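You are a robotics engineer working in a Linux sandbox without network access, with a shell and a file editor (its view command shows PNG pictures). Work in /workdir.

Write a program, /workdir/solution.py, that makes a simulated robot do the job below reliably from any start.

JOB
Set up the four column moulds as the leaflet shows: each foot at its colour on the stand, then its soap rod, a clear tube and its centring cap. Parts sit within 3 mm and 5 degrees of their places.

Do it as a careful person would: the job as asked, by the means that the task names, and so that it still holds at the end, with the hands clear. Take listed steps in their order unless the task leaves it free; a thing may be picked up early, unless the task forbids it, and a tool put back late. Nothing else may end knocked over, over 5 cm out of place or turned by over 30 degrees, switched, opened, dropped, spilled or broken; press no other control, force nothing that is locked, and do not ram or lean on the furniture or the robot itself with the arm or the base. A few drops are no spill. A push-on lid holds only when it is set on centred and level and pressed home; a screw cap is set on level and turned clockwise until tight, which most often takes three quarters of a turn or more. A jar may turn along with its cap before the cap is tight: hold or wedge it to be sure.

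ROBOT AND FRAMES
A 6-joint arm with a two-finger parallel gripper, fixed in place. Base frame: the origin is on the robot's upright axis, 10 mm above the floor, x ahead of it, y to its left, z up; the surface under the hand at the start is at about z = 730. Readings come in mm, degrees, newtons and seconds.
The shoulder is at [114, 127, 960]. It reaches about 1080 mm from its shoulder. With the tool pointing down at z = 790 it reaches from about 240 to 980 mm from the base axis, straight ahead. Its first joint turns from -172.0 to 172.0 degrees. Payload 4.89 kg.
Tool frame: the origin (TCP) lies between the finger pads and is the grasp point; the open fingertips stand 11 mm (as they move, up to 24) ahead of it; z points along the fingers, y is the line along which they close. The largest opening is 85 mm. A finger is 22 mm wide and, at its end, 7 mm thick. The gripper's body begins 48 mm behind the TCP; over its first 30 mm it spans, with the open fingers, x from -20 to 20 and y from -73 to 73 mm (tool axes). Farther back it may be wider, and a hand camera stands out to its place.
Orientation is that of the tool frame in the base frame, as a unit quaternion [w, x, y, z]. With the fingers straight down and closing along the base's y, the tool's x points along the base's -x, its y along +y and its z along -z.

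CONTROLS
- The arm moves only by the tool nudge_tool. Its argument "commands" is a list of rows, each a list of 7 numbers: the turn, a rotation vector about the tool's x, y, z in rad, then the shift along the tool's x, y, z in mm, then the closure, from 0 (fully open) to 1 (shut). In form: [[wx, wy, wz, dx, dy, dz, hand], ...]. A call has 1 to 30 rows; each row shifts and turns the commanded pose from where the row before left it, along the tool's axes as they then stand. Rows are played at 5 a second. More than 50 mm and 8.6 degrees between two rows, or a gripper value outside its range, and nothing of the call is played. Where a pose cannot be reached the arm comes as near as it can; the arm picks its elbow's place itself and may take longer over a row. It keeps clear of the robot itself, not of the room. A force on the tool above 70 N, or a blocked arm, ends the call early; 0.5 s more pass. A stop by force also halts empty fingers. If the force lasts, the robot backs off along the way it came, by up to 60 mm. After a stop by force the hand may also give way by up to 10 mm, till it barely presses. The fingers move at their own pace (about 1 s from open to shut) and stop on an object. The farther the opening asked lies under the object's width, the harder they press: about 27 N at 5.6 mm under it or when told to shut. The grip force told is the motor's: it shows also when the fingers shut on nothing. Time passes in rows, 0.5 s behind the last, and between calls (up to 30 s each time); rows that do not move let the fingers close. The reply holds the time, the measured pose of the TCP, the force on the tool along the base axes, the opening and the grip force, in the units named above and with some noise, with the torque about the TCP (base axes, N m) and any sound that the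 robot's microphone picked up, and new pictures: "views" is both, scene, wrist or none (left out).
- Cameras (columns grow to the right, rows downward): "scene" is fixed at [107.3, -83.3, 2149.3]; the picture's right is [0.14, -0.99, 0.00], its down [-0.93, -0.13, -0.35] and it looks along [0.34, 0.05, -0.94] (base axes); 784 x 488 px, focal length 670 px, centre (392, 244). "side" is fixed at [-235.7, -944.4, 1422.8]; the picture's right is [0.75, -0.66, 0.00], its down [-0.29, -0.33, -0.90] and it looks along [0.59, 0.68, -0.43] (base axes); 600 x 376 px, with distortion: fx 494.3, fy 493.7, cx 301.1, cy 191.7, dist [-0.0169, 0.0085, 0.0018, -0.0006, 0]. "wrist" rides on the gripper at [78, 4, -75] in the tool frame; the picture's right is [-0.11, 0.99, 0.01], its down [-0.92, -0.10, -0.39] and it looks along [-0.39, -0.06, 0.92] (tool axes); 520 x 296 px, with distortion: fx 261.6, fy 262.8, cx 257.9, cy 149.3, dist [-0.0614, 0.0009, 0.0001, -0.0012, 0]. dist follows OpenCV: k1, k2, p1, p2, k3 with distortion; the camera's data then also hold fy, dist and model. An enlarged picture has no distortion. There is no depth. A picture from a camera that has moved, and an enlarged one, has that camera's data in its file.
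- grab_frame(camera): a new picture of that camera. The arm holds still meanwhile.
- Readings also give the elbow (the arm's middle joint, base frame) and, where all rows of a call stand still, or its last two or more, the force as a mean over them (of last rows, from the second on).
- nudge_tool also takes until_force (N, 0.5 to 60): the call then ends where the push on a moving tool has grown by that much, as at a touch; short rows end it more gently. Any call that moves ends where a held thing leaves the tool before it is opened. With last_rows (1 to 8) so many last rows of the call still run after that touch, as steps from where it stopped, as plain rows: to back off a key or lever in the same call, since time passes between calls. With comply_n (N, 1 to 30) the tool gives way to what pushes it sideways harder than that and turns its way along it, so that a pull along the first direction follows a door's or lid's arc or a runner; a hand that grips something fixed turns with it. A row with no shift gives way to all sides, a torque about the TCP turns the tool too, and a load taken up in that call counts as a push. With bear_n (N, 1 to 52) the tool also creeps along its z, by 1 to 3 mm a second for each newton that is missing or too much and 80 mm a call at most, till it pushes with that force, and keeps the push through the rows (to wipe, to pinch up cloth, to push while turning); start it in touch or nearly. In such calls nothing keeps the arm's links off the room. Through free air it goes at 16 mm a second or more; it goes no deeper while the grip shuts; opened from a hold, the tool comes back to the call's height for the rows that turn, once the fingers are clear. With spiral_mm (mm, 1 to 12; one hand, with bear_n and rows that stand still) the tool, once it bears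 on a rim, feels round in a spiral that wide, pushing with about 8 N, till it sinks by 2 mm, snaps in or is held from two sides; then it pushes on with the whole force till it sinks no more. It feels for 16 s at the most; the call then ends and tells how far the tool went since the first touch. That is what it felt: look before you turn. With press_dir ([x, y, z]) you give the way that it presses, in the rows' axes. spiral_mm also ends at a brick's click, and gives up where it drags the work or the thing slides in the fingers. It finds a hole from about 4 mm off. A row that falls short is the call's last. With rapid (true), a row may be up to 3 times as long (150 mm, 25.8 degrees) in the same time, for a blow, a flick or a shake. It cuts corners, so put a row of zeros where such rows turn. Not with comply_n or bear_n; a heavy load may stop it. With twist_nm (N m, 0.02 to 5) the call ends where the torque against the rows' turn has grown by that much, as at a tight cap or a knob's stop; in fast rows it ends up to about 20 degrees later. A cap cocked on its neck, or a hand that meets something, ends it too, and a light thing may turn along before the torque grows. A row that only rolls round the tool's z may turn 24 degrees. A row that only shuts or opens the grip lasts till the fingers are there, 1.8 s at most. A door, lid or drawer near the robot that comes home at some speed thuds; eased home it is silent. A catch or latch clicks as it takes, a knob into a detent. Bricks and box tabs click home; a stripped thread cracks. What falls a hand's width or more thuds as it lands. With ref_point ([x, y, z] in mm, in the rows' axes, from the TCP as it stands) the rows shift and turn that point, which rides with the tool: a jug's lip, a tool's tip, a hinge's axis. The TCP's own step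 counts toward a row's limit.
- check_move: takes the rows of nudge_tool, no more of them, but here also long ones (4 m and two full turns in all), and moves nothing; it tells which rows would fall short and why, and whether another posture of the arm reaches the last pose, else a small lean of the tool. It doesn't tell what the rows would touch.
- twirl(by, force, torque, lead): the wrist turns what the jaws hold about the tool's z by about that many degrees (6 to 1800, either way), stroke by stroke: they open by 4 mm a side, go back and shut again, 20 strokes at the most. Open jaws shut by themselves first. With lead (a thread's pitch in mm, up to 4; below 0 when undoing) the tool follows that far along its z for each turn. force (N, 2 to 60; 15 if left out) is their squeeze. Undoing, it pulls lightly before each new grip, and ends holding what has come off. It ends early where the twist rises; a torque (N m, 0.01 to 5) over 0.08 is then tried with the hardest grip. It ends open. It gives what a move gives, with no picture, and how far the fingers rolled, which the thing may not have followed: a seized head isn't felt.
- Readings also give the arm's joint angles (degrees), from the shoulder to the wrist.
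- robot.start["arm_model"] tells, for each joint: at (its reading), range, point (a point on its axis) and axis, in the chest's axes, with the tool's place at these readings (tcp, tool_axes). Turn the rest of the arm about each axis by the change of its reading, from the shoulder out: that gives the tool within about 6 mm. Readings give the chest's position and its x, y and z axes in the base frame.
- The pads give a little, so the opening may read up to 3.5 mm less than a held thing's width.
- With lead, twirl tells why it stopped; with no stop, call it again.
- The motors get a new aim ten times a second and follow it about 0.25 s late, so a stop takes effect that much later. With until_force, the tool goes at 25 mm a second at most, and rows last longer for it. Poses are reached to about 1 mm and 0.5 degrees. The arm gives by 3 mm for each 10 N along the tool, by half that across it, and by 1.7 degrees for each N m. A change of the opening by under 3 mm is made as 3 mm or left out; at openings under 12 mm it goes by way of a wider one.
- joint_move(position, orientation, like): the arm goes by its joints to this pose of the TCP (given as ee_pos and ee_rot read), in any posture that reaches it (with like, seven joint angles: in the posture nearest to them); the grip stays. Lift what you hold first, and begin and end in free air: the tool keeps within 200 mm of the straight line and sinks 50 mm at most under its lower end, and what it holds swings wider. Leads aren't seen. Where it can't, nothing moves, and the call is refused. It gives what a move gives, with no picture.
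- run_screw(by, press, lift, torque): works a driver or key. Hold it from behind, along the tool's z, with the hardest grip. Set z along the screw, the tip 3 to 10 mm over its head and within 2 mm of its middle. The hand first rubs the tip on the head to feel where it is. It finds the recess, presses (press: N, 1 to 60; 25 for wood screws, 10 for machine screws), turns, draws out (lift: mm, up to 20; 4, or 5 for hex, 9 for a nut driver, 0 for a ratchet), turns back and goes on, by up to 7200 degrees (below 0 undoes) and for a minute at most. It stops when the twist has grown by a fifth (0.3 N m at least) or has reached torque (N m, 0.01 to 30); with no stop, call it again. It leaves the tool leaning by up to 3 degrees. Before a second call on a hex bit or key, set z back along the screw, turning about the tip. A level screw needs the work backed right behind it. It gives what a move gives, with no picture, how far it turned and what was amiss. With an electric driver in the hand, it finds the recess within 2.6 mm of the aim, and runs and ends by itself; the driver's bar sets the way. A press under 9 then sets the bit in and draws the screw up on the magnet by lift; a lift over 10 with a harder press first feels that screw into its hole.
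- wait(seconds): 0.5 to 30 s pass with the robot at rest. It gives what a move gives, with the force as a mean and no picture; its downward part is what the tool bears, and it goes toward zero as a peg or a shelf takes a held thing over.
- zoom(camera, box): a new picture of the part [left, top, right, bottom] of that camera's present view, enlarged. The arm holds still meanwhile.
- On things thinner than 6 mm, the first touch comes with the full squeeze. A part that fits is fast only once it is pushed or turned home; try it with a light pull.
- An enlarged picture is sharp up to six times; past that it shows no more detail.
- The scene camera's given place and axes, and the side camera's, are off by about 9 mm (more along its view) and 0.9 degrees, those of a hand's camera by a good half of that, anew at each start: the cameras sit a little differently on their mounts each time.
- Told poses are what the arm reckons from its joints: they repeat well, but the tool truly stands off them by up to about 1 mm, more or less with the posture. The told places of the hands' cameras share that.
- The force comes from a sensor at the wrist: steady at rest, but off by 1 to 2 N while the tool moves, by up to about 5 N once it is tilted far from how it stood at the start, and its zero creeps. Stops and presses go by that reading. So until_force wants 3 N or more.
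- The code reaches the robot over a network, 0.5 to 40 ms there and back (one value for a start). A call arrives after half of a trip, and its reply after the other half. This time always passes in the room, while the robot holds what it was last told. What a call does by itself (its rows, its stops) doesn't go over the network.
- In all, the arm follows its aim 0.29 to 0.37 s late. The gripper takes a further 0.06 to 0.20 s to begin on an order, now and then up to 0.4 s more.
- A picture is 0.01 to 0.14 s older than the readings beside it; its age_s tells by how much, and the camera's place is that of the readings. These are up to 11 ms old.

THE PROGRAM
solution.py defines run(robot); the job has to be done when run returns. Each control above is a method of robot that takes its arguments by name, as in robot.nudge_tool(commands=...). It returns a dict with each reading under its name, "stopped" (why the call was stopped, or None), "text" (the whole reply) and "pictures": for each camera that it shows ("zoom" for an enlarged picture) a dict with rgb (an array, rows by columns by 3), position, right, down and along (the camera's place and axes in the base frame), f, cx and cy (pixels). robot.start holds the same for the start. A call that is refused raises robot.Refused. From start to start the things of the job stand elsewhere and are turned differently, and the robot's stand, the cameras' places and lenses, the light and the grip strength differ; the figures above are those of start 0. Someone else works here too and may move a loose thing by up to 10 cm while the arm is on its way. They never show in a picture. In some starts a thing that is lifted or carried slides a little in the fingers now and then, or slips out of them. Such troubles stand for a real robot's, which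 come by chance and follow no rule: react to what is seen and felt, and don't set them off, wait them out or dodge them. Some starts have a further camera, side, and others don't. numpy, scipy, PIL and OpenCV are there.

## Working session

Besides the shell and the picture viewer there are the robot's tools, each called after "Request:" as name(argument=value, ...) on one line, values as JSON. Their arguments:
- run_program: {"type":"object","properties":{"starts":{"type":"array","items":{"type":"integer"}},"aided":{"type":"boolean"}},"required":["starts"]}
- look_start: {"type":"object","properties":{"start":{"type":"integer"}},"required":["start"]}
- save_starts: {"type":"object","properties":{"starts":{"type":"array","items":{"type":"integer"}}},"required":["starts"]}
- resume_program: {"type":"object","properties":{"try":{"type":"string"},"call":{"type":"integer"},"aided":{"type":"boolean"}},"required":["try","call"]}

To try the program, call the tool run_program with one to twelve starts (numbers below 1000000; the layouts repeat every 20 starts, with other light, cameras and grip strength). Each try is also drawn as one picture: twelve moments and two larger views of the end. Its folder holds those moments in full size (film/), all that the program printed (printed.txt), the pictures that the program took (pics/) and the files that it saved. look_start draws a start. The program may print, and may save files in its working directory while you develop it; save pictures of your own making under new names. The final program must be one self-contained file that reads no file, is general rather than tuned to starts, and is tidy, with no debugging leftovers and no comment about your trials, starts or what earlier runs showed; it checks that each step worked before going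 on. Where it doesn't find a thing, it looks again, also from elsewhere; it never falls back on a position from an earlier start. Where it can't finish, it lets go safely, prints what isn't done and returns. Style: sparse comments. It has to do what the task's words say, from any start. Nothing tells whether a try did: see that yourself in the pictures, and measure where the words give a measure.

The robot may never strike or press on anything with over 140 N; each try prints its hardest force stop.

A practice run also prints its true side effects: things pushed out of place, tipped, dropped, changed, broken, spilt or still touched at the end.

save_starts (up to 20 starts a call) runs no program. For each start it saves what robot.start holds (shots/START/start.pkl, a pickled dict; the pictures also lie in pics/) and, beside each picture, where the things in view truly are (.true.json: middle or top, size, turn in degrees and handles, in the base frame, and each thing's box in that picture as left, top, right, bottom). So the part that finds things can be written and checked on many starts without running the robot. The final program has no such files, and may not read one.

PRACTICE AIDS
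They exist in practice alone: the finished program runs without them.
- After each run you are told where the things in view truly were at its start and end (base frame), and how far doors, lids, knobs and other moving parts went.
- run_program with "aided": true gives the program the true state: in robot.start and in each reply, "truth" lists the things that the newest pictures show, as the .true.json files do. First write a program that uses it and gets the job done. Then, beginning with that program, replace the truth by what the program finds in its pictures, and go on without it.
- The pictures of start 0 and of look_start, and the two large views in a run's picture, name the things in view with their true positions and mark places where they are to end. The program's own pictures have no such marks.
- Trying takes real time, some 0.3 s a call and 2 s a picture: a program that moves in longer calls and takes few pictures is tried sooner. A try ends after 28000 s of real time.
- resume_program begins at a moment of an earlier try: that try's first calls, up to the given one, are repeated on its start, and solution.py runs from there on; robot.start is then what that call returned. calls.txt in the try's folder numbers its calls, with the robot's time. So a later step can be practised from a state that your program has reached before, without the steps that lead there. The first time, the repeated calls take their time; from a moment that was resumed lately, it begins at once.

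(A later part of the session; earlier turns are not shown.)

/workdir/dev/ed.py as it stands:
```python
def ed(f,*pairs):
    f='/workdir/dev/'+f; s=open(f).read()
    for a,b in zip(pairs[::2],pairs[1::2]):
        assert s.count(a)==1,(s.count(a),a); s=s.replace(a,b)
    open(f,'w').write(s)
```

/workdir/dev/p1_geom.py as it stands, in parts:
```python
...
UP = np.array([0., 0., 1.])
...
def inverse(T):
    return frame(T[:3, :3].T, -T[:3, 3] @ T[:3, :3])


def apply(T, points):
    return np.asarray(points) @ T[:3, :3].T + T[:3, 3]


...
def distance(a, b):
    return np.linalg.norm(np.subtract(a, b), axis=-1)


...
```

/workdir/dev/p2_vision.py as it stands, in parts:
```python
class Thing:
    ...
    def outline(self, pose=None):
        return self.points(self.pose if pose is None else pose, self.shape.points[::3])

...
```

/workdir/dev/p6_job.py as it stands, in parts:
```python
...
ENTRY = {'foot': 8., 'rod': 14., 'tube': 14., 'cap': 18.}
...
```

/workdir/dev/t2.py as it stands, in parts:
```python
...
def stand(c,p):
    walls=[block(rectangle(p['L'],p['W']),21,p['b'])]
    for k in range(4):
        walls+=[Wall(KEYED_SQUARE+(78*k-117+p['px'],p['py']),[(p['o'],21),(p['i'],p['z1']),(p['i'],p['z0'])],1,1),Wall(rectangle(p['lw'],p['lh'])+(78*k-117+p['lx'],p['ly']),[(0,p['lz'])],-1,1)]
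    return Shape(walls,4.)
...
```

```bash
        tool = pinch @ shift(z=bite - fingertip(width))
        cost += cost_at(pose @ tool, width, APPROACH_GAP) + max(0, 4 - bite) / 2
        cost += (lean_of(pose @ tool) ** 2 + lean_of(goals[0] @ tool) ** 2) / 400 + max(0, -inverse(tool)[0, 3]) / 15
        if bite < -5 or cost > lowest:
            continue
        for goal in goals:
            total = cost + cost_at(goal @ tool, width, RELEASE_GAP)
            if total < lowest:
                best, lowest = Grasp(pose, goal, tool, width), total
    if best: log(f'  plan cost {lowest:.1f} lean {lean_of(best.pose @ best.tool):.0f} {lean_of(best.goal @ best.tool):.0f} w {best.width:.1f}')  #D
    return best
E
cat > p5_eyes.py <<'E'


# ---------------------------------------------------------------- looking at the bench

WORK_AREA = np.array([(250., -640.), (960., 520.)])
FOUND = .25


def in_work_area(places):
    return ((places[..., :2] > WORK_AREA[0]) & (places[..., :2] < WORK_AREA[1])).all(-1)


class Bench:
    """Knows where the things are, and moves the arm among them to look."""

    def __init__(self, robot):
        self.robot, self.arm = robot, Arm(robot)
        self.cameras = {'scene': Camera(), 'wrist': Camera()}
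        self.mount = inverse(self.arm.tool) @ self.frame_of('wrist').told
        self.stand = Thing('stand', None, stand_shape())
        shapes = {'foot': foot_shape, 'rod': rod_shape, 'cap': cap_shape}
        self.parts = [Thing(kind, colour, shapes[kind](colour)) for kind in shapes for colour in COLOURS]
        self.parts += [Thing('tube', None, shape) for shape in [tube_shape()] * 4]
        self.table = 740.
        self.labels = []

    def known(self):
        return [thing for thing in [self.stand] + self.parts if thing.pose is not None]

    # ------------------------------------------------------------ moving

    def obstacles(self, but):
        return np.vstack([np.zeros((0, 3))] + [thing.outline()[::3] for thing in self.known() if thing not in but])

    def travel(self, goal, descend=True):
        """Rises over all that stands near the way, crosses to the goal and comes down on it."""
        arm, start = self.arm, self.arm.aim
        points = self.obstacles([arm.held])
        way = np.linspace(start[:2, 3], goal[:2, 3], 20)
        near = distance(points[:, None, :2], way).min(1) < 170 + 4 * max(lean_of(start), lean_of(goal))
        level = points[near, 2].max(initial=self.table + 40) + 35
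        hang = 0
        for tool in [start] + path(start, goal, 100):
            load = arm.held.outline(tool @ arm.hold)[:, 2].min() if arm.held else np.inf
            hang = max(hang, tool[2, 3] - min(load, *Hand(tool, 20, FULL_OPENING).lowest()))
        above = [shift(z=max(0, level + hang - tool[2, 3])) @ tool for tool in (start, goal)]
        if above[1][2, 3] > above[0][2, 3] + 100:
            above[0][2, 3] = above[1][2, 3] - 100
        rise = [shift(z=min(100, above[0][2, 3] - start[2, 3])) @ start]
        arm.move(*(within_reach(tool) for tool in rise + above + [goal] * descend))

    def look_from(self, place, height, roll=None):
        roll = np.clip(Posture(self.arm.aim).roll, -150, 150) if roll is None else roll
        self.travel(pointing_down((*place[:2], self.table + height), roll))

    # ------------------------------------------------------------ taking pictures

    def frame_of(self, camera):
        return View(self.robot.start['pictures'][camera], self.cameras[camera])

    def zoom(self, camera, corner, size):
        box = np.r_[corner, corner + size].round().astype(int).tolist()
        return self.robot.zoom(camera=camera, box=box)['pictures']['zoom']

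    def wrist_view(self, points=None, margin=12.):
        """A picture from the hand, enlarged to the points if any are given."""
        arm, whole = self.arm, self.frame_of('wrist')
        whole.told = arm.tool @ self.mount
        corner, size, screens = np.zeros(2), whole.size, self.known()
        if points is not None:
            pixels = np.vstack([whole.project(points + margin * way) for way in (*np.eye(3), *-np.eye(3))])
            low, high = pixels.min(0).clip(0, size), pixels.max(0).clip(0, size)
            size = size * max(*(high - low) / size, 1 / 6)
            corner = ((low + high - size) / 2).clip(0, whole.size - size)
            screens = [t for t in screens if distance(t.middle(), points.mean(0)) < t.shape.radius + 110]
        view = View(self.zoom('wrist', corner, size), whole.camera, [Hand(arm.tool, arm.width, arm.width)] + screens)
        view.tool = view.told @ inverse(self.mount)
        keep(view)  #D
        return view

    def scene_view(self):
        """Parks the arm aside and joins enlarged pictures of the work area."""
        self.look_from((220, -450), 345, -85)
        whole = self.robot.grab_frame(camera='scene')['pictures']['scene']
        view = View(whole, self.cameras['scene'])
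        places = np.array([(x, y, self.table + 40) for x, y in itertools.product(*np.linspace(*WORK_AREA, 40).T)])
        pixels = view.project(places)
        pixels = pixels[view.shows(pixels, 0)]
        size = view.size * min(1, .7 * view.f / distance(view.pose[:3, 3], places.mean(0)))
        low, high = pixels.min(0).clip(0, view.size - size), (pixels.max(0) - size).clip(0)
        corners = itertools.product(*map(np.linspace, low, high, (abs(high - low) // (.94 * size)).astype(int) + 2))
        tiles = [self.zoom('scene', np.array(corner), size) for corner in corners
                 if ((pixels > corner) & (pixels < corner + size)).all(1).any()]
        return View(mosaic(whole, tiles), view.camera)

    def overviews(self):
        """Yields the scene camera's view, then views from the hand all over the work area."""
        yield self.scene_view()
        for x, y, roll in [(430, y, -20) for y in (-420, -60, 300)] + [(680, y, 20) for y in (260, -60, -380)]:
            self.look_from((x, y), 345, roll)
            yield self.wrist_view()

    # ------------------------------------------------------------ the stand and the cameras

    def balance(self, view):
        points = self.stand.points(self.stand.pose, [(x, 44, STAND_TOP) for x in range(-150, 151, 5)])
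        pixels = view.project(points[view.sees(self.stand, points)]).astype(int)
        white = np.median(view.rgb[pixels[:, 1], pixels[:, 0]], axis=0)
        view.camera.white = np.clip(white / white[1], .8, 1.25)

    def calibrate(self):
        """Measures the stand, the kit's size and the hand camera's mount from views all round."""
        stand, views, sightings = self.stand, [], []
        for roll, pitch in ((-135, 0), (-80, 22), (-25, -14), (30, 22), (85, -14), (140, 0)):
            tool = pointing_down(stand.middle(), roll) @ turn(y=pitch)
            self.travel(shift(*stand.middle() - apply(tool @ self.mount, (0, -15, 310))) @ tool)
            view = self.wrist_view()
            pose, scale, match = search_stand(stand, view, self.table)
            log(f'  cal {match:.2f} {scale:.3f}')  #D
            if match > FOUND:
                views.append(view)
                sightings.append((view.pose[:3, 3], (pose[:3, 3] - view.pose[:3, 3]) / scale, pose))
        if len(views) < 4:
            return False
        eyes, rays, poses = zip(*sightings)
        system = np.vstack([np.c_[np.eye(3), -ray] for ray in rays])
        *place, stand.scale = np.linalg.lstsq(system, np.concatenate(eyes), rcond=None)[0]
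        self.cameras['wrist'].error = np.eye(4)
        stand.pose, match = fit(stand, frame(poses[-1][:3, :3], place), views, LEVEL,
                                (6, 4, 3, 2, 1, .5, .25), scale=3, camera=(5, .6))
        log(f'calibrated {match:.2f} scale {stand.scale:.4f}', self.cameras['wrist'].error[:3, 3], turn_of(self.cameras['wrist'].error), versus(self, stand))  #D
        if match < .35:
            self.cameras['wrist'].error = np.eye(4)
            stand.pose, stand.scale = poses[-1], self.parts[0].scale
            return False
        self.table = stand.pose[2, 3]
        for part in self.parts:
            part.scale = stand.scale
        self.balance(views[0])
        shares = sum(label_colours(stand, stand.pose, view.reduced(view.f)) for view in views)
        order = max(itertools.permutations(range(4)), key=lambda order: shares[range(4), order].sum())
        self.labels = [COLOURS[i] for i in order]
        return True

    def survey(self):
        """Finds the stand, corrects both cameras by it and finds the parts."""
        stand, scene = self.stand, None
        for view in self.overviews():
            scene = scene or view
            pose, scale, match = search_stand(stand, view, self.table)
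            log(f'stand {match:.2f} {scale:.3f}')  #D
            if match > FOUND:
                stand.pose = pose
                if self.calibrate() or self.calibrate():
                    break
        else:
            raise Mishap('the stand was not found')
        scene = self.scene_view()
        pose, _, match = search_stand(stand, scene, self.table)
        if match > FOUND:
            pose, _ = fit(stand, pose, [scene], (20, 20, 40, 0, 0, 2), (4, 2, 1, .5))
            scene.camera.error = inverse(scene.told) @ stand.pose @ inverse(pose) @ scene.pose
            self.balance(scene)
        keep(scene)  #D
        self.spot(self.parts, scene.reduced(scene.f))

    def track_stand(self):
        """Checks the stand in a picture from the hand, and follows it if it has been moved."""
        stand = self.stand
        for view in itertools.chain([self.wrist_view()], self.views_around(stand.middle()), self.overviews()):
            pose, match = best_fit(stand, [stand.pose], [view], SLIDING)
            log(f'  stand {match:.2f}', (pose - stand.pose)[:3, 3])  #D
            if match < .4:
                guess = search_stand(stand, view, self.table)[0]
                pose, match = best_fit(stand, [pose] + [guess] * (guess is not None), [view], SLIDING)
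            if match > .3:
                pose[2, 3] = self.table
                moved = distance(stand.outline(pose), stand.outline()).max() > 3
                for thing in [part for part in self.parts if part.column is not None] * moved + [stand] * moved:
                    thing.pose = pose @ inverse(stand.pose) @ thing.pose
                return moved
        raise Mishap('the stand is out of sight')

    # ------------------------------------------------------------ the loose parts

    def spot(self, parts, view, wanted=in_work_area):
        """Searches a picture for the parts, upright or not, and notes the poses of those found."""
        for upright, part in itertools.product((True, False), parts):
            if part.pose is not None:
                continue
            others = np.array([thing.middle() for thing in self.known()])[:, :2]

            def free(places):
                return wanted(places) & (part.colour is not None or distance(places[:, None, :2], others).min(1) > 35)

            guesses = search(part, view, part.rolls(15) if upright else part.toppled(), self.table + 5, free,
                             6 if upright else 12)
            pose, match = best_fit(part, guesses, [view], (10, 10, 6, 6, 6, 20))
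            if pose is not None: log(f'  spot {part} {upright} {match:.2f}', versus(self, part, pose))  #D
            if match > FOUND:
                part.pose = pose

    def views_around(self, place):
        for roll in (None, -90, 90):
            self.look_from(place, 320, roll)
            yield self.wrist_view()

    def inspect(self, part):
        """Looks closely at where a part should be; gives the view if it is there."""
        self.look_from(part.middle(), max(170, part.outline()[:, 2].max() - self.table + 75))
        view = self.wrist_view(part.outline(), 22)
        middle, level = part.middle(), np.clip(part.outline()[:, 2].min(), self.table, None)
        attitudes = [part.pose @ roll for roll in part.rolls(15)]
        guesses = [part.pose] + search(part, view, attitudes, level, lambda p: distance(p, middle) < 20, 8)
        pose, match = best_fit(part, guesses, [view])
        rivals = [part.flipped(pose)] * (part.kind == 'cap')
        rivals += [part.posed(turn(*10 * way, 0) @ pose, part.middle(pose)) for way in polygon(1, 4)]
        pose, match = best_fit(part, [pose] + rivals, [view])
        log(f'  inspect {part} {match:.2f}', versus(self, part, pose)); show(view, (part, pose))  #D
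        part.pose = pose if match > FOUND else None
        return view

    def locate(self, part):
        """Makes sure of a loose part's pose, searching ever wider; gives the close view of it."""
        last, views = part.pose, self.overviews()
        if last is not None:
            view = self.inspect(part)
            views = itertools.chain(itertools.islice(self.views_around(part.middle(last)), 1), views)
        while part.pose is None:
            overview, tried = next(views, None), [np.zeros(2)]
            if overview is None:
                raise Mishap(f'the {part} was not found')
            for _ in range(2):
                self.spot([part], overview,
                          lambda p: in_work_area(p) & (distance(p[:, None, :2], tried).min(1) > 30))
                if part.pose is None:
                    break
                tried.append(part.middle()[:2])
                view = self.inspect(part)
                if part.pose is not None:
                    break
        return view
E
cat > p6_job.py <<'E'


# ---------------------------------------------------------------- the job

# How far over its seat a part first meets what it goes into or onto, and where it is sighted before.
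ENTRY = {'foot': 8., 'rod': 14., 'tube': 14., 'cap': 18.}
SIGHTINGS = {'foot': (16,), 'rod': (22,), 'tube': (125, 24), 'cap': (36,)}
SUPPORTS = {'foot': (), 'rod': ('foot',), 'tube': ('foot',), 'cap': ('rod', 'tube')}


class Job(Bench):

    def seat(self, kind, column):
        return self.stand.pose @ shift(*self.stand.scale * np.r_[POCKETS[column], SEAT_HEIGHT[kind]])

    def fitted(self, kind, column):
        return next((part for part in self.parts if (part.kind, part.column) == (kind, column)), None)

    def sits(self, part, pose, column):
        error = inverse(self.seat(part.kind, column)) @ pose
        twist = abs(wrap(yaw_of(error), part.period)) * (part.kind != 'tube')
        return distance(part.middle(error), part.middle(np.eye(4))) < 2.8 and np.hypot(tilt_of(error), twist) < 4.7

    # ------------------------------------------------------------ picking up

    def plan(self, part, column, failed):
        """A grasp that takes a part to its seat, or else one that turns it more upright where it lies."""
        seat = self.seat(part.kind, column)
        points = self.obstacles([part] + [other for other in self.parts if other.column == column])
        ground = part.outline()[:, 2].min()

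        def crowding(hand):
            gaps = hand.gaps(points[distance(points, hand.tool[:3, 3]) < 150 + 4 * lean_of(hand.tool)])
            if hand.lowest()[1] < self.table + 20:
                return np.inf
            return (20 / (gaps.clip(0, 30) + .3) - 20 / 30.3).sum()

        def to_seat(pose, tool):
            return [seat @ turn(z=a) for a in range(0, 360, part.period)], self.table + STAND_TOP * part.scale

        def tipped_up(pose, tool):
            hinge = unit(tool[:3, 1] * (1, 1, 0))
            attitudes = [turn(*angle * hinge) @ pose for angle in (90, -90)]
            goals = [part.posed(attitude, part.middle()) for attitude in attitudes
                     if tilt_of(attitude) < tilt_of(pose) - 45 and lean_of(attitude @ inverse(pose) @ tool) < MAX_LEAN]
            return [shift(z=ground - part.outline(goal)[:, 2].min()) @ goal for goal in goals], ground

        for goals_for in (to_seat, tipped_up):
            grasp = plan_grasp(part, goals_for, crowding, failed)
            if grasp:
                return grasp, goals_for is to_seat
        raise Mishap(f'the {part} cannot be grasped where it lies')

    def pick(self, part, grasp, first_view):
        arm = self.arm
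        part.pose = grasp.pose
        tool = part.pose @ grasp.tool
        out = part.pose[:3, 2] if tilt_of(part.pose) < 25 else UP
        depth = part.outline()[:, 2].max() - Hand(tool, grasp.width, grasp.width).lowest()[0]
        arm.opening = grasp.width + APPROACH_GAP
        self.travel(shift(*out * (depth + 20)) @ tool)
        view = self.wrist_view(part.outline())
        pose, _ = best_fit(part, [part.pose], [first_view, view], (5, 5, 5, 5, 5, 5))
        _, match = best_fit(part, [pose], [view], (.5, .5, .5, .5, .5, .5))
        log(f'  hover {match:.2f}', part.middle(pose) - part.middle(), versus(self, part, pose)); show(view, (part, pose))  #D
        if match < FOUND:
            raise Mishap(f'the {part} is no longer where it was')
        part.pose = pose
        tool = pose @ grasp.tool
        arm.move(shift(*out * (depth + 5)) @ tool)
        if arm.move(tool, step=4, until_force=5):
            if distance(arm.tool[:3, 3], tool[:3, 3]) > 3:
                raise Mishap(f'the fingers met something on their way to the {part}')
            arm.move(shift(*out * 3) @ arm.aim)
        arm.open_to(0)
        log(f'  grip {arm.width} of {grasp.width:.1f}', arm.state['wrist_force'])  #D
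        if abs(arm.width - grasp.width) > 6:
            arm.open_to(grasp.width + APPROACH_GAP)
            raise Mishap(f'the fingers did not close on the {part} as planned')
        arm.take(part)
        arm.move(shift(*out * 35) @ arm.aim, step=9)

    def check_hold(self, view):
        """Measures how the held part sits in the fingers."""
        arm, part = self.arm, self.arm.held
        pose = view.tool @ arm.hold
        pose, match = best_fit(part, [pose], [view], (3, 3, 3, 3, 3, 3))
        if match < .45:
            pivot = view.tool @ shift(z=10)
            slid = [pivot @ shift(z=z) @ turn(y=a) @ inverse(pivot) @ view.tool @ arm.hold
                    for z in (-4, 0, 4, 8, 13) for a in (-14, -8, -3, 0, 3, 8, 14)]
            pose, match = best_fit(part, [pose] + slid, [view], (3, 3, 3, 3, 3, 3))
        hold = inverse(view.tool) @ pose
        log(f'  hold {match:.2f}', (hold - arm.hold)[:3, 3], turn_of(hold @ inverse(arm.hold)), versus(self, part, pose))  #D
        if match > FOUND:
            part.pose, arm.hold = pose, hold
        return match > FOUND

    def set_down(self, goal):
        arm = self.arm
        self.travel(arm.tool_for(shift(z=25) @ goal))
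        self.check_hold(self.wrist_view(arm.held.outline()))
        arm.move(arm.tool_for(shift(z=15) @ goal), arm.tool_for(shift(z=-12) @ goal), step=2, until_force=4)
        arm.release()

    # ------------------------------------------------------------ putting in place

    def sight(self, column, goal):
        """Measures the held part and its seat in one picture; gives the goal as seen."""
        part = self.arm.held
        supports = [self.fitted(kind, column) for kind in SUPPORTS[part.kind]]
        mouth = goal[:3, 3] + np.insert(circle(36), 2, ENTRY[part.kind], 1)
        view = self.wrist_view(np.vstack([part.outline(), mouth]), 8 if supports else 20)
        self.check_hold(view)
        seat, errors = self.seat(part.kind, column), []
        for support in supports or [self.stand]:
            pose, match = best_fit(support, [support.pose], [view], (2, 2, .7, *[.5 * bool(supports)] * 2, 2))
            log(f'  support {support} {match:.2f}', (pose - support.pose)[:3, 3], versus(self, support, pose))  #D
            if match > FOUND:
                ideal = self.seat(support.kind, column) if supports else support.pose
                spot = apply(pose @ inverse(ideal), goal[:3, 3] + UP * ENTRY[part.kind]) - UP * ENTRY[part.kind]
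                spot = apply(pose, apply(inverse(ideal), seat[:3, 3] + UP * ENTRY[part.kind])) - UP * ENTRY[part.kind]
                twist = wrap(yaw_of(pose) - yaw_of(ideal), part.period) * (support.kind != 'tube')
                errors.append(np.r_[spot - seat[:3, 3], twist])
                if supports:
                    support.pose = pose
        show(view, *[(t, t.pose) for t in [part] + (supports or [self.stand])])  #D
        if not errors:
            raise Mishap(f'the seat of the {part} is not as expected')
        *offset, twist = np.mean(errors, axis=0)
        twist += part.period * round(wrap(yaw_of(goal) - yaw_of(seat)) / part.period)
        return shift(*offset) @ seat @ turn(z=twist)

    def insert(self, column, goal):
        arm, part = self.arm, self.arm.held
        entry, heights = ENTRY[part.kind] * part.scale, SIGHTINGS[part.kind]

        def over(height):
            return arm.tool_for(shift(z=height) @ goal)

        def home():
            log(f'  push {part.pose[2, 3] - goal[2, 3]:.1f}', (part.pose - goal)[:2, 3], versus(self, part, part.pose))  #D
            return part.pose[2, 3] - goal[2, 3] < 1.3

        on_stand = inverse(self.stand.pose) @ goal
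        for _ in range(3):
            self.travel(over(heights[0] + (20 if part.kind in ('rod', 'tube') else 70)))
            moved = self.track_stand()
            goal = self.stand.pose @ on_stand
            if not moved:
                break
        self.check_hold(self.wrist_view(part.outline()))
        for height in heights:
            if arm.move(*[over(heights[0] - 6)] * (height != heights[0]), over(height), step=10, until_force=6):
                arm.move(shift(z=8) @ arm.aim)
            goal = self.sight(column, goal)
        for attempt in range(5):
            arm.move(over(entry + 3), step=3, until_force=6)
            for force in (6, 10, 14):
                arm.move(over(-4), step=2, until_force=force)
                if home():
                    return
            if attempt >= 2:
                arm.send([arm.aim] * 5, bear_n=10, spiral_mm=4, press_dir=(-arm.aim[2, :3]).tolist())
            goal = self.sight(column, goal)
            if home():
                return
            arm.move(shift(z=max(6, goal[2, 3] + entry + 8 - part.pose[2, 3])) @ arm.aim, step=5)
            goal = self.sight(column, goal)
        raise Mishap(f'the {part} does not go home')

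    def withdraw(self):
        arm = self.arm
        arm.move(within_reach(shift(z=50) @ arm.aim), step=12)

    def confirm(self, part, column):
        """Looks whether a part sits in its place, from a second side if in doubt."""
        views, guesses = [], [part.pose, self.seat(part.kind, column)]
        for _ in range(2):
            if views:
                self.look_from(part.middle(), 210, wrap(Posture(self.arm.aim).roll + 100, 300))
            views.append(self.wrist_view(part.outline()))
            pose, match = best_fit(part, guesses, views, (2, 2, 2, 2, 2, 3))
            log(f'  confirm {part} {match:.2f}', part.middle(pose) - part.middle(guesses[1]), versus(self, part, pose)); show(views[-1], (part, pose))  #D
            if match > FOUND:
                part.pose = pose
                if self.sits(part, pose, column):
                    return True
        return False

    def fit_part(self, part, column, failed):
        """One try at bringing a part to its seat."""
        arm = self.arm
        for _ in range(3):
            view = self.locate(part)
            grasp, direct = self.plan(part, column, failed)
            failed.append(grasp.pose @ grasp.tool)
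            self.origin = grasp.pose
            self.pick(part, grasp, view)
            if direct:
                self.insert(column, grasp.goal)
                arm.release()
                self.withdraw()
                if self.confirm(part, column):
                    part.column = column
                    return
                break
            self.set_down(grasp.goal)
            self.withdraw()
            failed.clear()
        raise Mishap(f'the {part} does not sit in its place')

    def recover(self):
        """Puts back what the hand holds and lifts the hand clear."""
        for _ in range(3):
            try:
                if self.arm.held:
                    self.set_down(self.origin)
                elif self.arm.opening == 0:
                    self.arm.release()
                return self.withdraw()
            except (Mishap, self.robot.Refused) as mishap:
                print(f'While letting go: {mishap}')

    def choose(self, kind, column):
        loose = [part for part in self.parts if part.kind == kind and part.column is None
                 and part.colour in (None, self.labels[column])]
        return min(loose, key=lambda part: np.inf if part.pose is None
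                   else distance(part.middle(), self.seat(kind, column)[:3, 3]))

    def build(self):
        for kind, column in itertools.product(STEPS, range(4)):
            failed = []
            for _ in range(6):
                if self.fitted(kind, column) or not all(self.fitted(k, column) for k in STEPS[:STEPS.index(kind)]):
                    break
                try:
                    log(f'== {kind} {column}')  #D
                    self.fit_part(self.choose(kind, column), column, failed)
                except (Mishap, self.robot.Refused) as mishap:
                    print(f'{self.labels[column]} column: {mishap}')
                    self.recover()


def run(robot):
    job = Job(robot)
    JOB[:] = [job]  #D
    try:
        job.survey()
        job.build()
        job.look_from(job.arm.aim[:3, 3], 300)
    except (Mishap, robot.Refused) as mishap:
        print(f'Stopped: {mishap}')
        job.recover()
    finally: finish(job)  #D
    missing = [f'{kind} of column {column + 1}' for kind in STEPS for column in range(4)
               if not job.fitted(kind, column)]
    print('Not done: ' + ', '.join(missing) if missing else 'All four moulds are set up.')
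E
cat > p9_debug.py <<'E'


import pickle, time  #D
JOB, LOG, SHOWN, KEPT = [], [], [], []  #D
np.set_printoptions(suppress=True, precision=1, linewidth=200, floatmode='fixed')  #D
def log(*a): LOG.append((f"{JOB[0].arm.state['clock']:.0f} " if JOB else '') + ' '.join(map(str, a)))  #D
def keep(v):  #D
    j = JOB[0]  #D
    KEPT.append(dict(jpg=cv2.imencode('.png', v.rgb)[1], f=v.f, centre=v.centre, told=v.told, camera='scene' if v.camera is j.cameras['scene'] else 'wrist', tool=j.arm.tool, width=j.arm.width, clock=j.arm.state['clock'], poses=[t.pose for t in [j.stand] + j.parts], hold=j.arm.hold, truth=j.arm.state.get('truth')))  #D
    v.number = len(KEPT) - 1  #D
def versus(job, th, pose=None):  #D
    pose = th.pose if pose is None else pose  #D
    s = f'#{len(KEPT) - 1} at {th.middle(pose)} y{yaw_of(pose):.1f} t{tilt_of(pose):.1f}'  #D
    T = [t for t in getattr(job, 'truth', None) or [] if th.kind in t['name'] and (th.colour or '') in t['name'] and 'centre' in t]  #D
    if T:  #D
        t = min(T, key=lambda t: distance(t['centre'], th.middle(pose)))  #D
        s += f" ERR {th.middle(pose) - t['centre']} {wrap(yaw_of(pose) - t['yaw'], 360 if th.kind == 'stand' else th.period):.1f}"  #D
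    return s  #D
def show(view, *items):  #D
    im = np.ascontiguousarray(view.rgb[:, :, ::-1])  #D
    for th, pose in items:  #D
        P, u, n, L = view.edges_of(th, pose)  #D
        if len(P):  #D
            for p, s in zip(u, Matches(view, th, pose, .4).weights(np.zeros(13)).max(1)): cv2.circle(im, tuple((p * 16).astype(int).tolist()), 6, (255, 255, 255) if s > .4 else (255, 0, 255), -1, cv2.LINE_AA, 4)  #D
    cv2.putText(im, f'#{view.number}', (4, 18), 0, .6, (0, 255, 255), 2)  #D
    SHOWN.append((view.number, cv2.imencode('.jpg', im)[1]))  #D
def finish(job):  #D
    open('log.txt', 'w').write('\n'.join(LOG) + '\n')  #D
    pickle.dump(dict(shown=SHOWN, kept=KEPT, cams={k: (c.error, c.white) for k, c in job.cameras.items()}, scale=job.stand.scale, table=job.table, mount=job.mount), open('debug.pkl', 'wb'))  #D
def _zoom(self, camera, corner, size):  #D
    r = self.robot.zoom(camera=camera, box=np.r_[corner, corner + size].round().astype(int).tolist())  #D
    self.truth = (r.get('truth') or []) + (getattr(self, 'truth', []) if camera == 'scene' else [])  #D
    return r['pictures']['zoom']  #D
Bench.zoom = _zoom  #D
_print = print  #D
def print(*a, **k): log('!!', *a); _print(*a, **k)  #D
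E
sed -i '/DEBUG/d' p3_find.py
cat > build.sh <<'E'
#!/bin/bash
cd /workdir/dev
if [ "$1" = final ]; then cat p[1-8]_*.py | grep -v '#D$' > ../solution.py; else cat p[1-9]_*.py > ../solution.py; fi
python3 -c "import ast;ast.parse(open('/workdir/solution.py').read())"; wc -l ../solution.py
E
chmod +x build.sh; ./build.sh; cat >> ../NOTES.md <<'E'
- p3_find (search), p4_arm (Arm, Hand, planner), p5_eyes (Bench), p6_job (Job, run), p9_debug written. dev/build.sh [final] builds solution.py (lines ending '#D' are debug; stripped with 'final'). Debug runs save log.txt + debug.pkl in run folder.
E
```

```text
1344 ../solution.py
```

Request:
run_program(starts=[8], aided=true)

```text
start 8: the program crashed; ended at 68 s after 44 calls; force stops 0; side effects: column foot0 is still touched; picture: runs/007_start8/film.png
truly, at the start (base frame, mm): column mould stand middle [481.0, -247.0, 755.0], turned 162.0 degrees; yellow mould foot middle [549.0, 60.0, 769.0], turned -96.0 degrees; yellow soap star rod middle [389.0, -411.0, 809.0], turned -53.0 degrees; clear mould tube middle [314.0, -509.0, 797.0], turned 76.0 degrees; yellow centring cap middle [386.0, 177.0, 760.0], turned -160.0 degrees; red mould foot middle [379.0, 97.0, 769.0], turned 48.0 degrees; red soap heart rod middle [550.0, -417.0, 809.0], turned 0.0 degrees; clear mould tube middle [384.0, -496.0, 797.0], turned 6.0 degrees; red centring cap middle [672.0, 225.0, 757.0], turned 21.0 degrees; purple mould foot middle [644.0, 11.0, 769.0], turned 118.0 degrees; purple soap hexagon rod middle [308.0, -410.0, 809.0], turned -2.0 degrees; clear mould tube middle [479.0, -504.0, 797.0], turned -118.0 degrees; purple centring cap middle [541.0, 149.0, 760.0], turned 29.0 degrees; green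 mould foot middle [466.0, 82.0, 769.0], turned -169.0 degrees; green soap leaf rod middle [468.0, -413.0, 809.0], turned 143.0 degrees; clear mould tube middle [582.0, -521.0, 797.0], turned -75.0 degrees
truly, at the end (base frame, mm): column mould stand middle [481.0, -247.0, 755.0], turned 162.0 degrees; yellow mould foot middle [588.0, -291.0, 859.0], turned 162.0 degrees; yellow soap star rod middle [389.0, -411.0, 809.0], turned -53.0 degrees; clear mould tube middle [314.0, -509.0, 797.0], turned 76.0 degrees; yellow centring cap middle [386.0, 177.0, 760.0], turned -160.0 degrees; red mould foot middle [379.0, 97.0, 769.0], turned 48.0 degrees; red soap heart rod middle [550.0, -417.0, 809.0], turned 0.0 degrees; clear mould tube middle [384.0, -496.0, 797.0], turned 6.0 degrees; red centring cap middle [672.0, 225.0, 757.0], turned 21.0 degrees; purple mould foot middle [644.0, 11.0, 769.0], turned 118.0 degrees; purple soap hexagon rod middle [308.0, -410.0, 809.0], turned -2.0 degrees; clear mould tube middle [479.0, -504.0, 797.0], turned -118.0 degrees; purple centring cap middle [541.0, 149.0, 760.0], turned 29.0 degrees; green mould foot middle [466.0, 82.0, 769.0], turned -169.0 degrees; green soap leaf rod middle [468.0, -413.0, 809.0], turned 143.0 degrees; clear mould tube middle [582.0, -521.0, 797.0], turned -75.0 degrees
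Traceback (most recent call last):
  File "solution.py", line 1300, in run
    job.build()
    ~~~~~~~~~^^
  File "solution.py", line 1289, in build
    self.fit_part(self.choose(kind, column), column, failed)
    ~~~~~~~~~~~~~^^^^^^^^^^^^^^^^^^^^^^^^^^^^^^^^^^^^^^^^^^^
  File "solution.py", line 1251, in fit_part
    self.insert(column, grasp.goal)
    ~~~~~~~~~~~^^^^^^^^^^^^^^^^^^^^
  File "solution.py", line 1198, in insert
    moved = self.track_stand()
  File "solution.py", line 987, in track_stand
    for thing in [part for part in self.parts if part.column is not None] * moved + [stand] * moved:
                 ~~~~~~~~~~~~~~~~~~~~~~~~~~~~~~~~~~~~~~~~~~~~~~~~~~~~~~~~~^~~~~~~
TypeError: can't multiply sequence by non-int of type 'numpy.bool'
```

```bash
cd /workdir/dev && cat ../runs/007_start8/log.txt; python3 - <<'E'
from ed import ed
ed('p5_eyes.py','''                moved = distance(stand.outline(pose), stand.outline()).max() > 3
                for thing in [part for part in self.parts if part.column is not None] * moved + [stand] * moved:
                    thing.pose = pose @ inverse(stand.pose) @ thing.pose
                return moved
''','''                if distance(stand.outline(pose), stand.outline()).max() < 3:
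                    return False
                for thing in [part for part in self.parts if part.column is not None] + [stand]:
                    thing.pose = pose @ inverse(stand.pose) @ thing.pose
                return True
''')
ed('p6_job.py','''                spot = apply(pose @ inverse(ideal), goal[:3, 3] + UP * ENTRY[part.kind]) - UP * ENTRY[part.kind]
''','')
E
./build.sh
```

```text
2 stand 0.55 1.007
8   cal 0.56 1.015
11   cal 0.63 1.004
15   cal 0.65 1.027
19   cal 0.64 1.007
23   cal 0.60 1.026
27   cal 0.61 1.016
27 calibrated 0.60 scale 0.9817 [-2.4 -2.5  2.9] [0.4 0.3 0.0] #5 at [ 480.9 -247.2  755.1] y161.9 t0.0 ERR [-0.1 -0.2  0.1] -0.1
34   spot yellow foot True 0.45 #6 at [546.6  54.2 772.3] y-95.9 t1.0 ERR [-2.4 -5.8  3.3] 0.1
34   spot red foot True 0.44 #6 at [379.9  89.6 774.0] y47.9 t1.1 ERR [ 0.9 -7.4  5.0] -0.1
34   spot purple foot True 0.46 #6 at [639.9   6.3 771.7] y117.9 t1.2 ERR [-4.1 -4.7  2.7] -0.1
34   spot green foot True 0.41 #6 at [467.3  75.8 764.6] y-169.2 t4.0 ERR [ 1.3 -6.2 -4.4] -0.2
34   spot yellow rod True 0.39 #6 at [ 390.7 -411.6  804.3] y18.5 t1.4 ERR [ 1.7 -0.6 -4.7] -0.5
34   spot red rod True 0.34 #6 at [ 550.1 -415.2  805.1] y-125.7 t3.5 ERR [ 0.1  1.8 -3.9] -125.7
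34   spot purple rod True 0.44 #6 at [ 311.5 -411.3  804.4] y57.0 t3.2 ERR [ 3.5 -1.3 -4.6] -1.0
34   spot green rod True 0.36 #6 at [ 469.7 -414.5  802.8] y142.3 t1.8 ERR [ 1.7 -1.5 -6.2] -0.7
34   spot yellow cap True 0.55 #6 at [388.1 169.2 755.0] y56.1 t8.1 ERR [ 2.1 -7.8 -5.0] 0.1
34   spot red cap True 0.50 #6 at [669.9 216.8 751.5] y20.9 t8.7 ERR [-2.1 -8.2 -5.5] -0.1
34   spot purple cap True 0.50 #6 at [543.5 142.9 747.6] y29.4 t12.7 ERR [  2.5  -6.1 -12.4] 0.4
34   spot green cap True 0.57 #6 at [480.7 186.8 750.7] y106.0 t11.6
34   spot tube True 0.58 #6 at [ 480.8 -502.5  791.1] y0.0 t1.0 ERR [ 1.8  1.5 -5.9] -2.0
34   spot tube True 0.56 #6 at [ 580.8 -516.9  796.5] y-0.3 t1.2 ERR [-1.2  4.1 -0.5] -0.3
34   spot tube True 0.53 #6 at [ 387.3 -494.1  791.0] y-0.3 t0.9 ERR [ 3.3  1.9 -6.0] -6.3
34   spot tube True 0.51 #6 at [ 317.7 -507.9  789.7] y-2.5 t0.8 ERR [ 3.7  1.1 -7.3] -3.5
34 == foot 0
52   inspect yellow foot 0.63 #7 at [550.0  60.5 769.6] y-96.1 t0.2 ERR [1.0 0.5 0.6] -0.1
52   plan cost 2.5 lean 0 0 w 43.2
56   hover 0.72 [-0.2 -0.1 -0.7] #8 at [549.8  60.4 769.0] y-95.9 t0.2 ERR [ 0.8  0.4 -0.0] 0.1
61   grip 43.5 of 43.2 [0.0, -0.7, 0.8]
68   stand 0.55 [ 1.0 -1.8 -0.9]
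1344 ../solution.py
```

Request:
run_program(starts=[8], aided=true)

```text
start 8: the program ran to its end; ended at 1213 s after 682 calls; force stops 0; side effects: none; picture: runs/008_start8/film.png
truly, at the start (base frame, mm): column mould stand middle [481.0, -247.0, 755.0], turned 162.0 degrees; yellow mould foot middle [549.0, 60.0, 769.0], turned -96.0 degrees; yellow soap star rod middle [389.0, -411.0, 809.0], turned -53.0 degrees; clear mould tube middle [314.0, -509.0, 797.0], turned 76.0 degrees; yellow centring cap middle [386.0, 177.0, 760.0], turned -160.0 degrees; red mould foot middle [379.0, 97.0, 769.0], turned 48.0 degrees; red soap heart rod middle [550.0, -417.0, 809.0], turned 0.0 degrees; clear mould tube middle [384.0, -496.0, 797.0], turned 6.0 degrees; red centring cap middle [672.0, 225.0, 757.0], turned 21.0 degrees; purple mould foot middle [644.0, 11.0, 769.0], turned 118.0 degrees; purple soap hexagon rod middle [308.0, -410.0, 809.0], turned -2.0 degrees; clear mould tube middle [479.0, -504.0, 797.0], turned -118.0 degrees; purple centring cap middle [541.0, 149.0, 760.0], turned 29.0 degrees; green mould foot middle [466.0, 82.0, 769.0], turned -169.0 degrees; green soap leaf rod middle [468.0, -413.0, 809.0], turned 143.0 degrees; clear mould tube middle [582.0, -521.0, 797.0], turned -75.0 degrees
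truly, at the end (base frame, mm): column mould stand middle [481.0, -247.0, 755.0], turned 162.0 degrees; yellow mould foot middle [590.0, -291.0, 774.0], turned 162.0 degrees; yellow soap star rod middle [590.0, -290.0, 831.0], turned -54.0 degrees; clear mould tube middle [314.0, -509.0, 797.0], turned 76.0 degrees; yellow centring cap middle [386.0, 177.0, 760.0], turned -160.0 degrees; red mould foot middle [516.0, -267.0, 774.0], turned 162.0 degrees; red soap heart rod middle [516.0, -266.0, 831.0], turned 163.0 degrees; clear mould tube middle [383.0, -500.0, 797.0], turned 5.0 degrees; red centring cap middle [672.0, 225.0, 757.0], turned 21.0 degrees; purple mould foot middle [441.0, -242.0, 774.0], turned 162.0 degrees; purple soap hexagon rod middle [441.0, -242.0, 831.0], turned 42.0 degrees; clear mould tube middle [477.0, -507.0, 797.0], turned -118.0 degrees; purple centring cap middle [541.0, 149.0, 760.0], turned 29.0 degrees; green mould foot middle [367.0, -218.0, 774.0], turned 162.0 degrees; green soap leaf rod middle [368.0, -218.0, 831.0], turned 162.0 degrees; clear mould tube middle [580.0, -524.0, 797.0], turned -82.0 degrees
red column: stopped in row 15: the held thing left the tool; the commanded pose is now the measured one
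While letting go: the red foot left the fingers
yellow column: the seat of the tube is not as expected
yellow column: the seat of the tube is not as expected
yellow column: the seat of the tube is not as expected
yellow column: the seat of the tube is not as expected
yellow column: the seat of the tube is not as expected
yellow column: the seat of the tube is not as expected
red column: the seat of the tube is not as expected
red column: the seat of the tube is not as expected
red column: the seat of the tube is not as expected
red column: the seat of the tube is not as expected
red column: the seat of the tube is not as expected
red column: the seat of the tube is not as expected
purple column: the seat of the tube is not as expected
purple column: the seat of the tube is not as expected
purple column: the seat of the tube is not as expected
purple column: the seat of the tube is not as expected
purple column: the seat of the tube is not as expected
purple column: the seat of the tube is not as expected
green column: the seat of the tube is not as expected
green column: the seat of the tube is not as expected
green column: the seat of the tube is not as expected
green column: the seat of the tube is not as expected
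green column: the seat of the tube is not as expected
green column: the seat of the tube is not as expected
Not done: tube of column 1, tube of column 2, tube of column 3, tube of column 4, cap of column 1, cap of column 2, cap of column 3, cap of column 4
```

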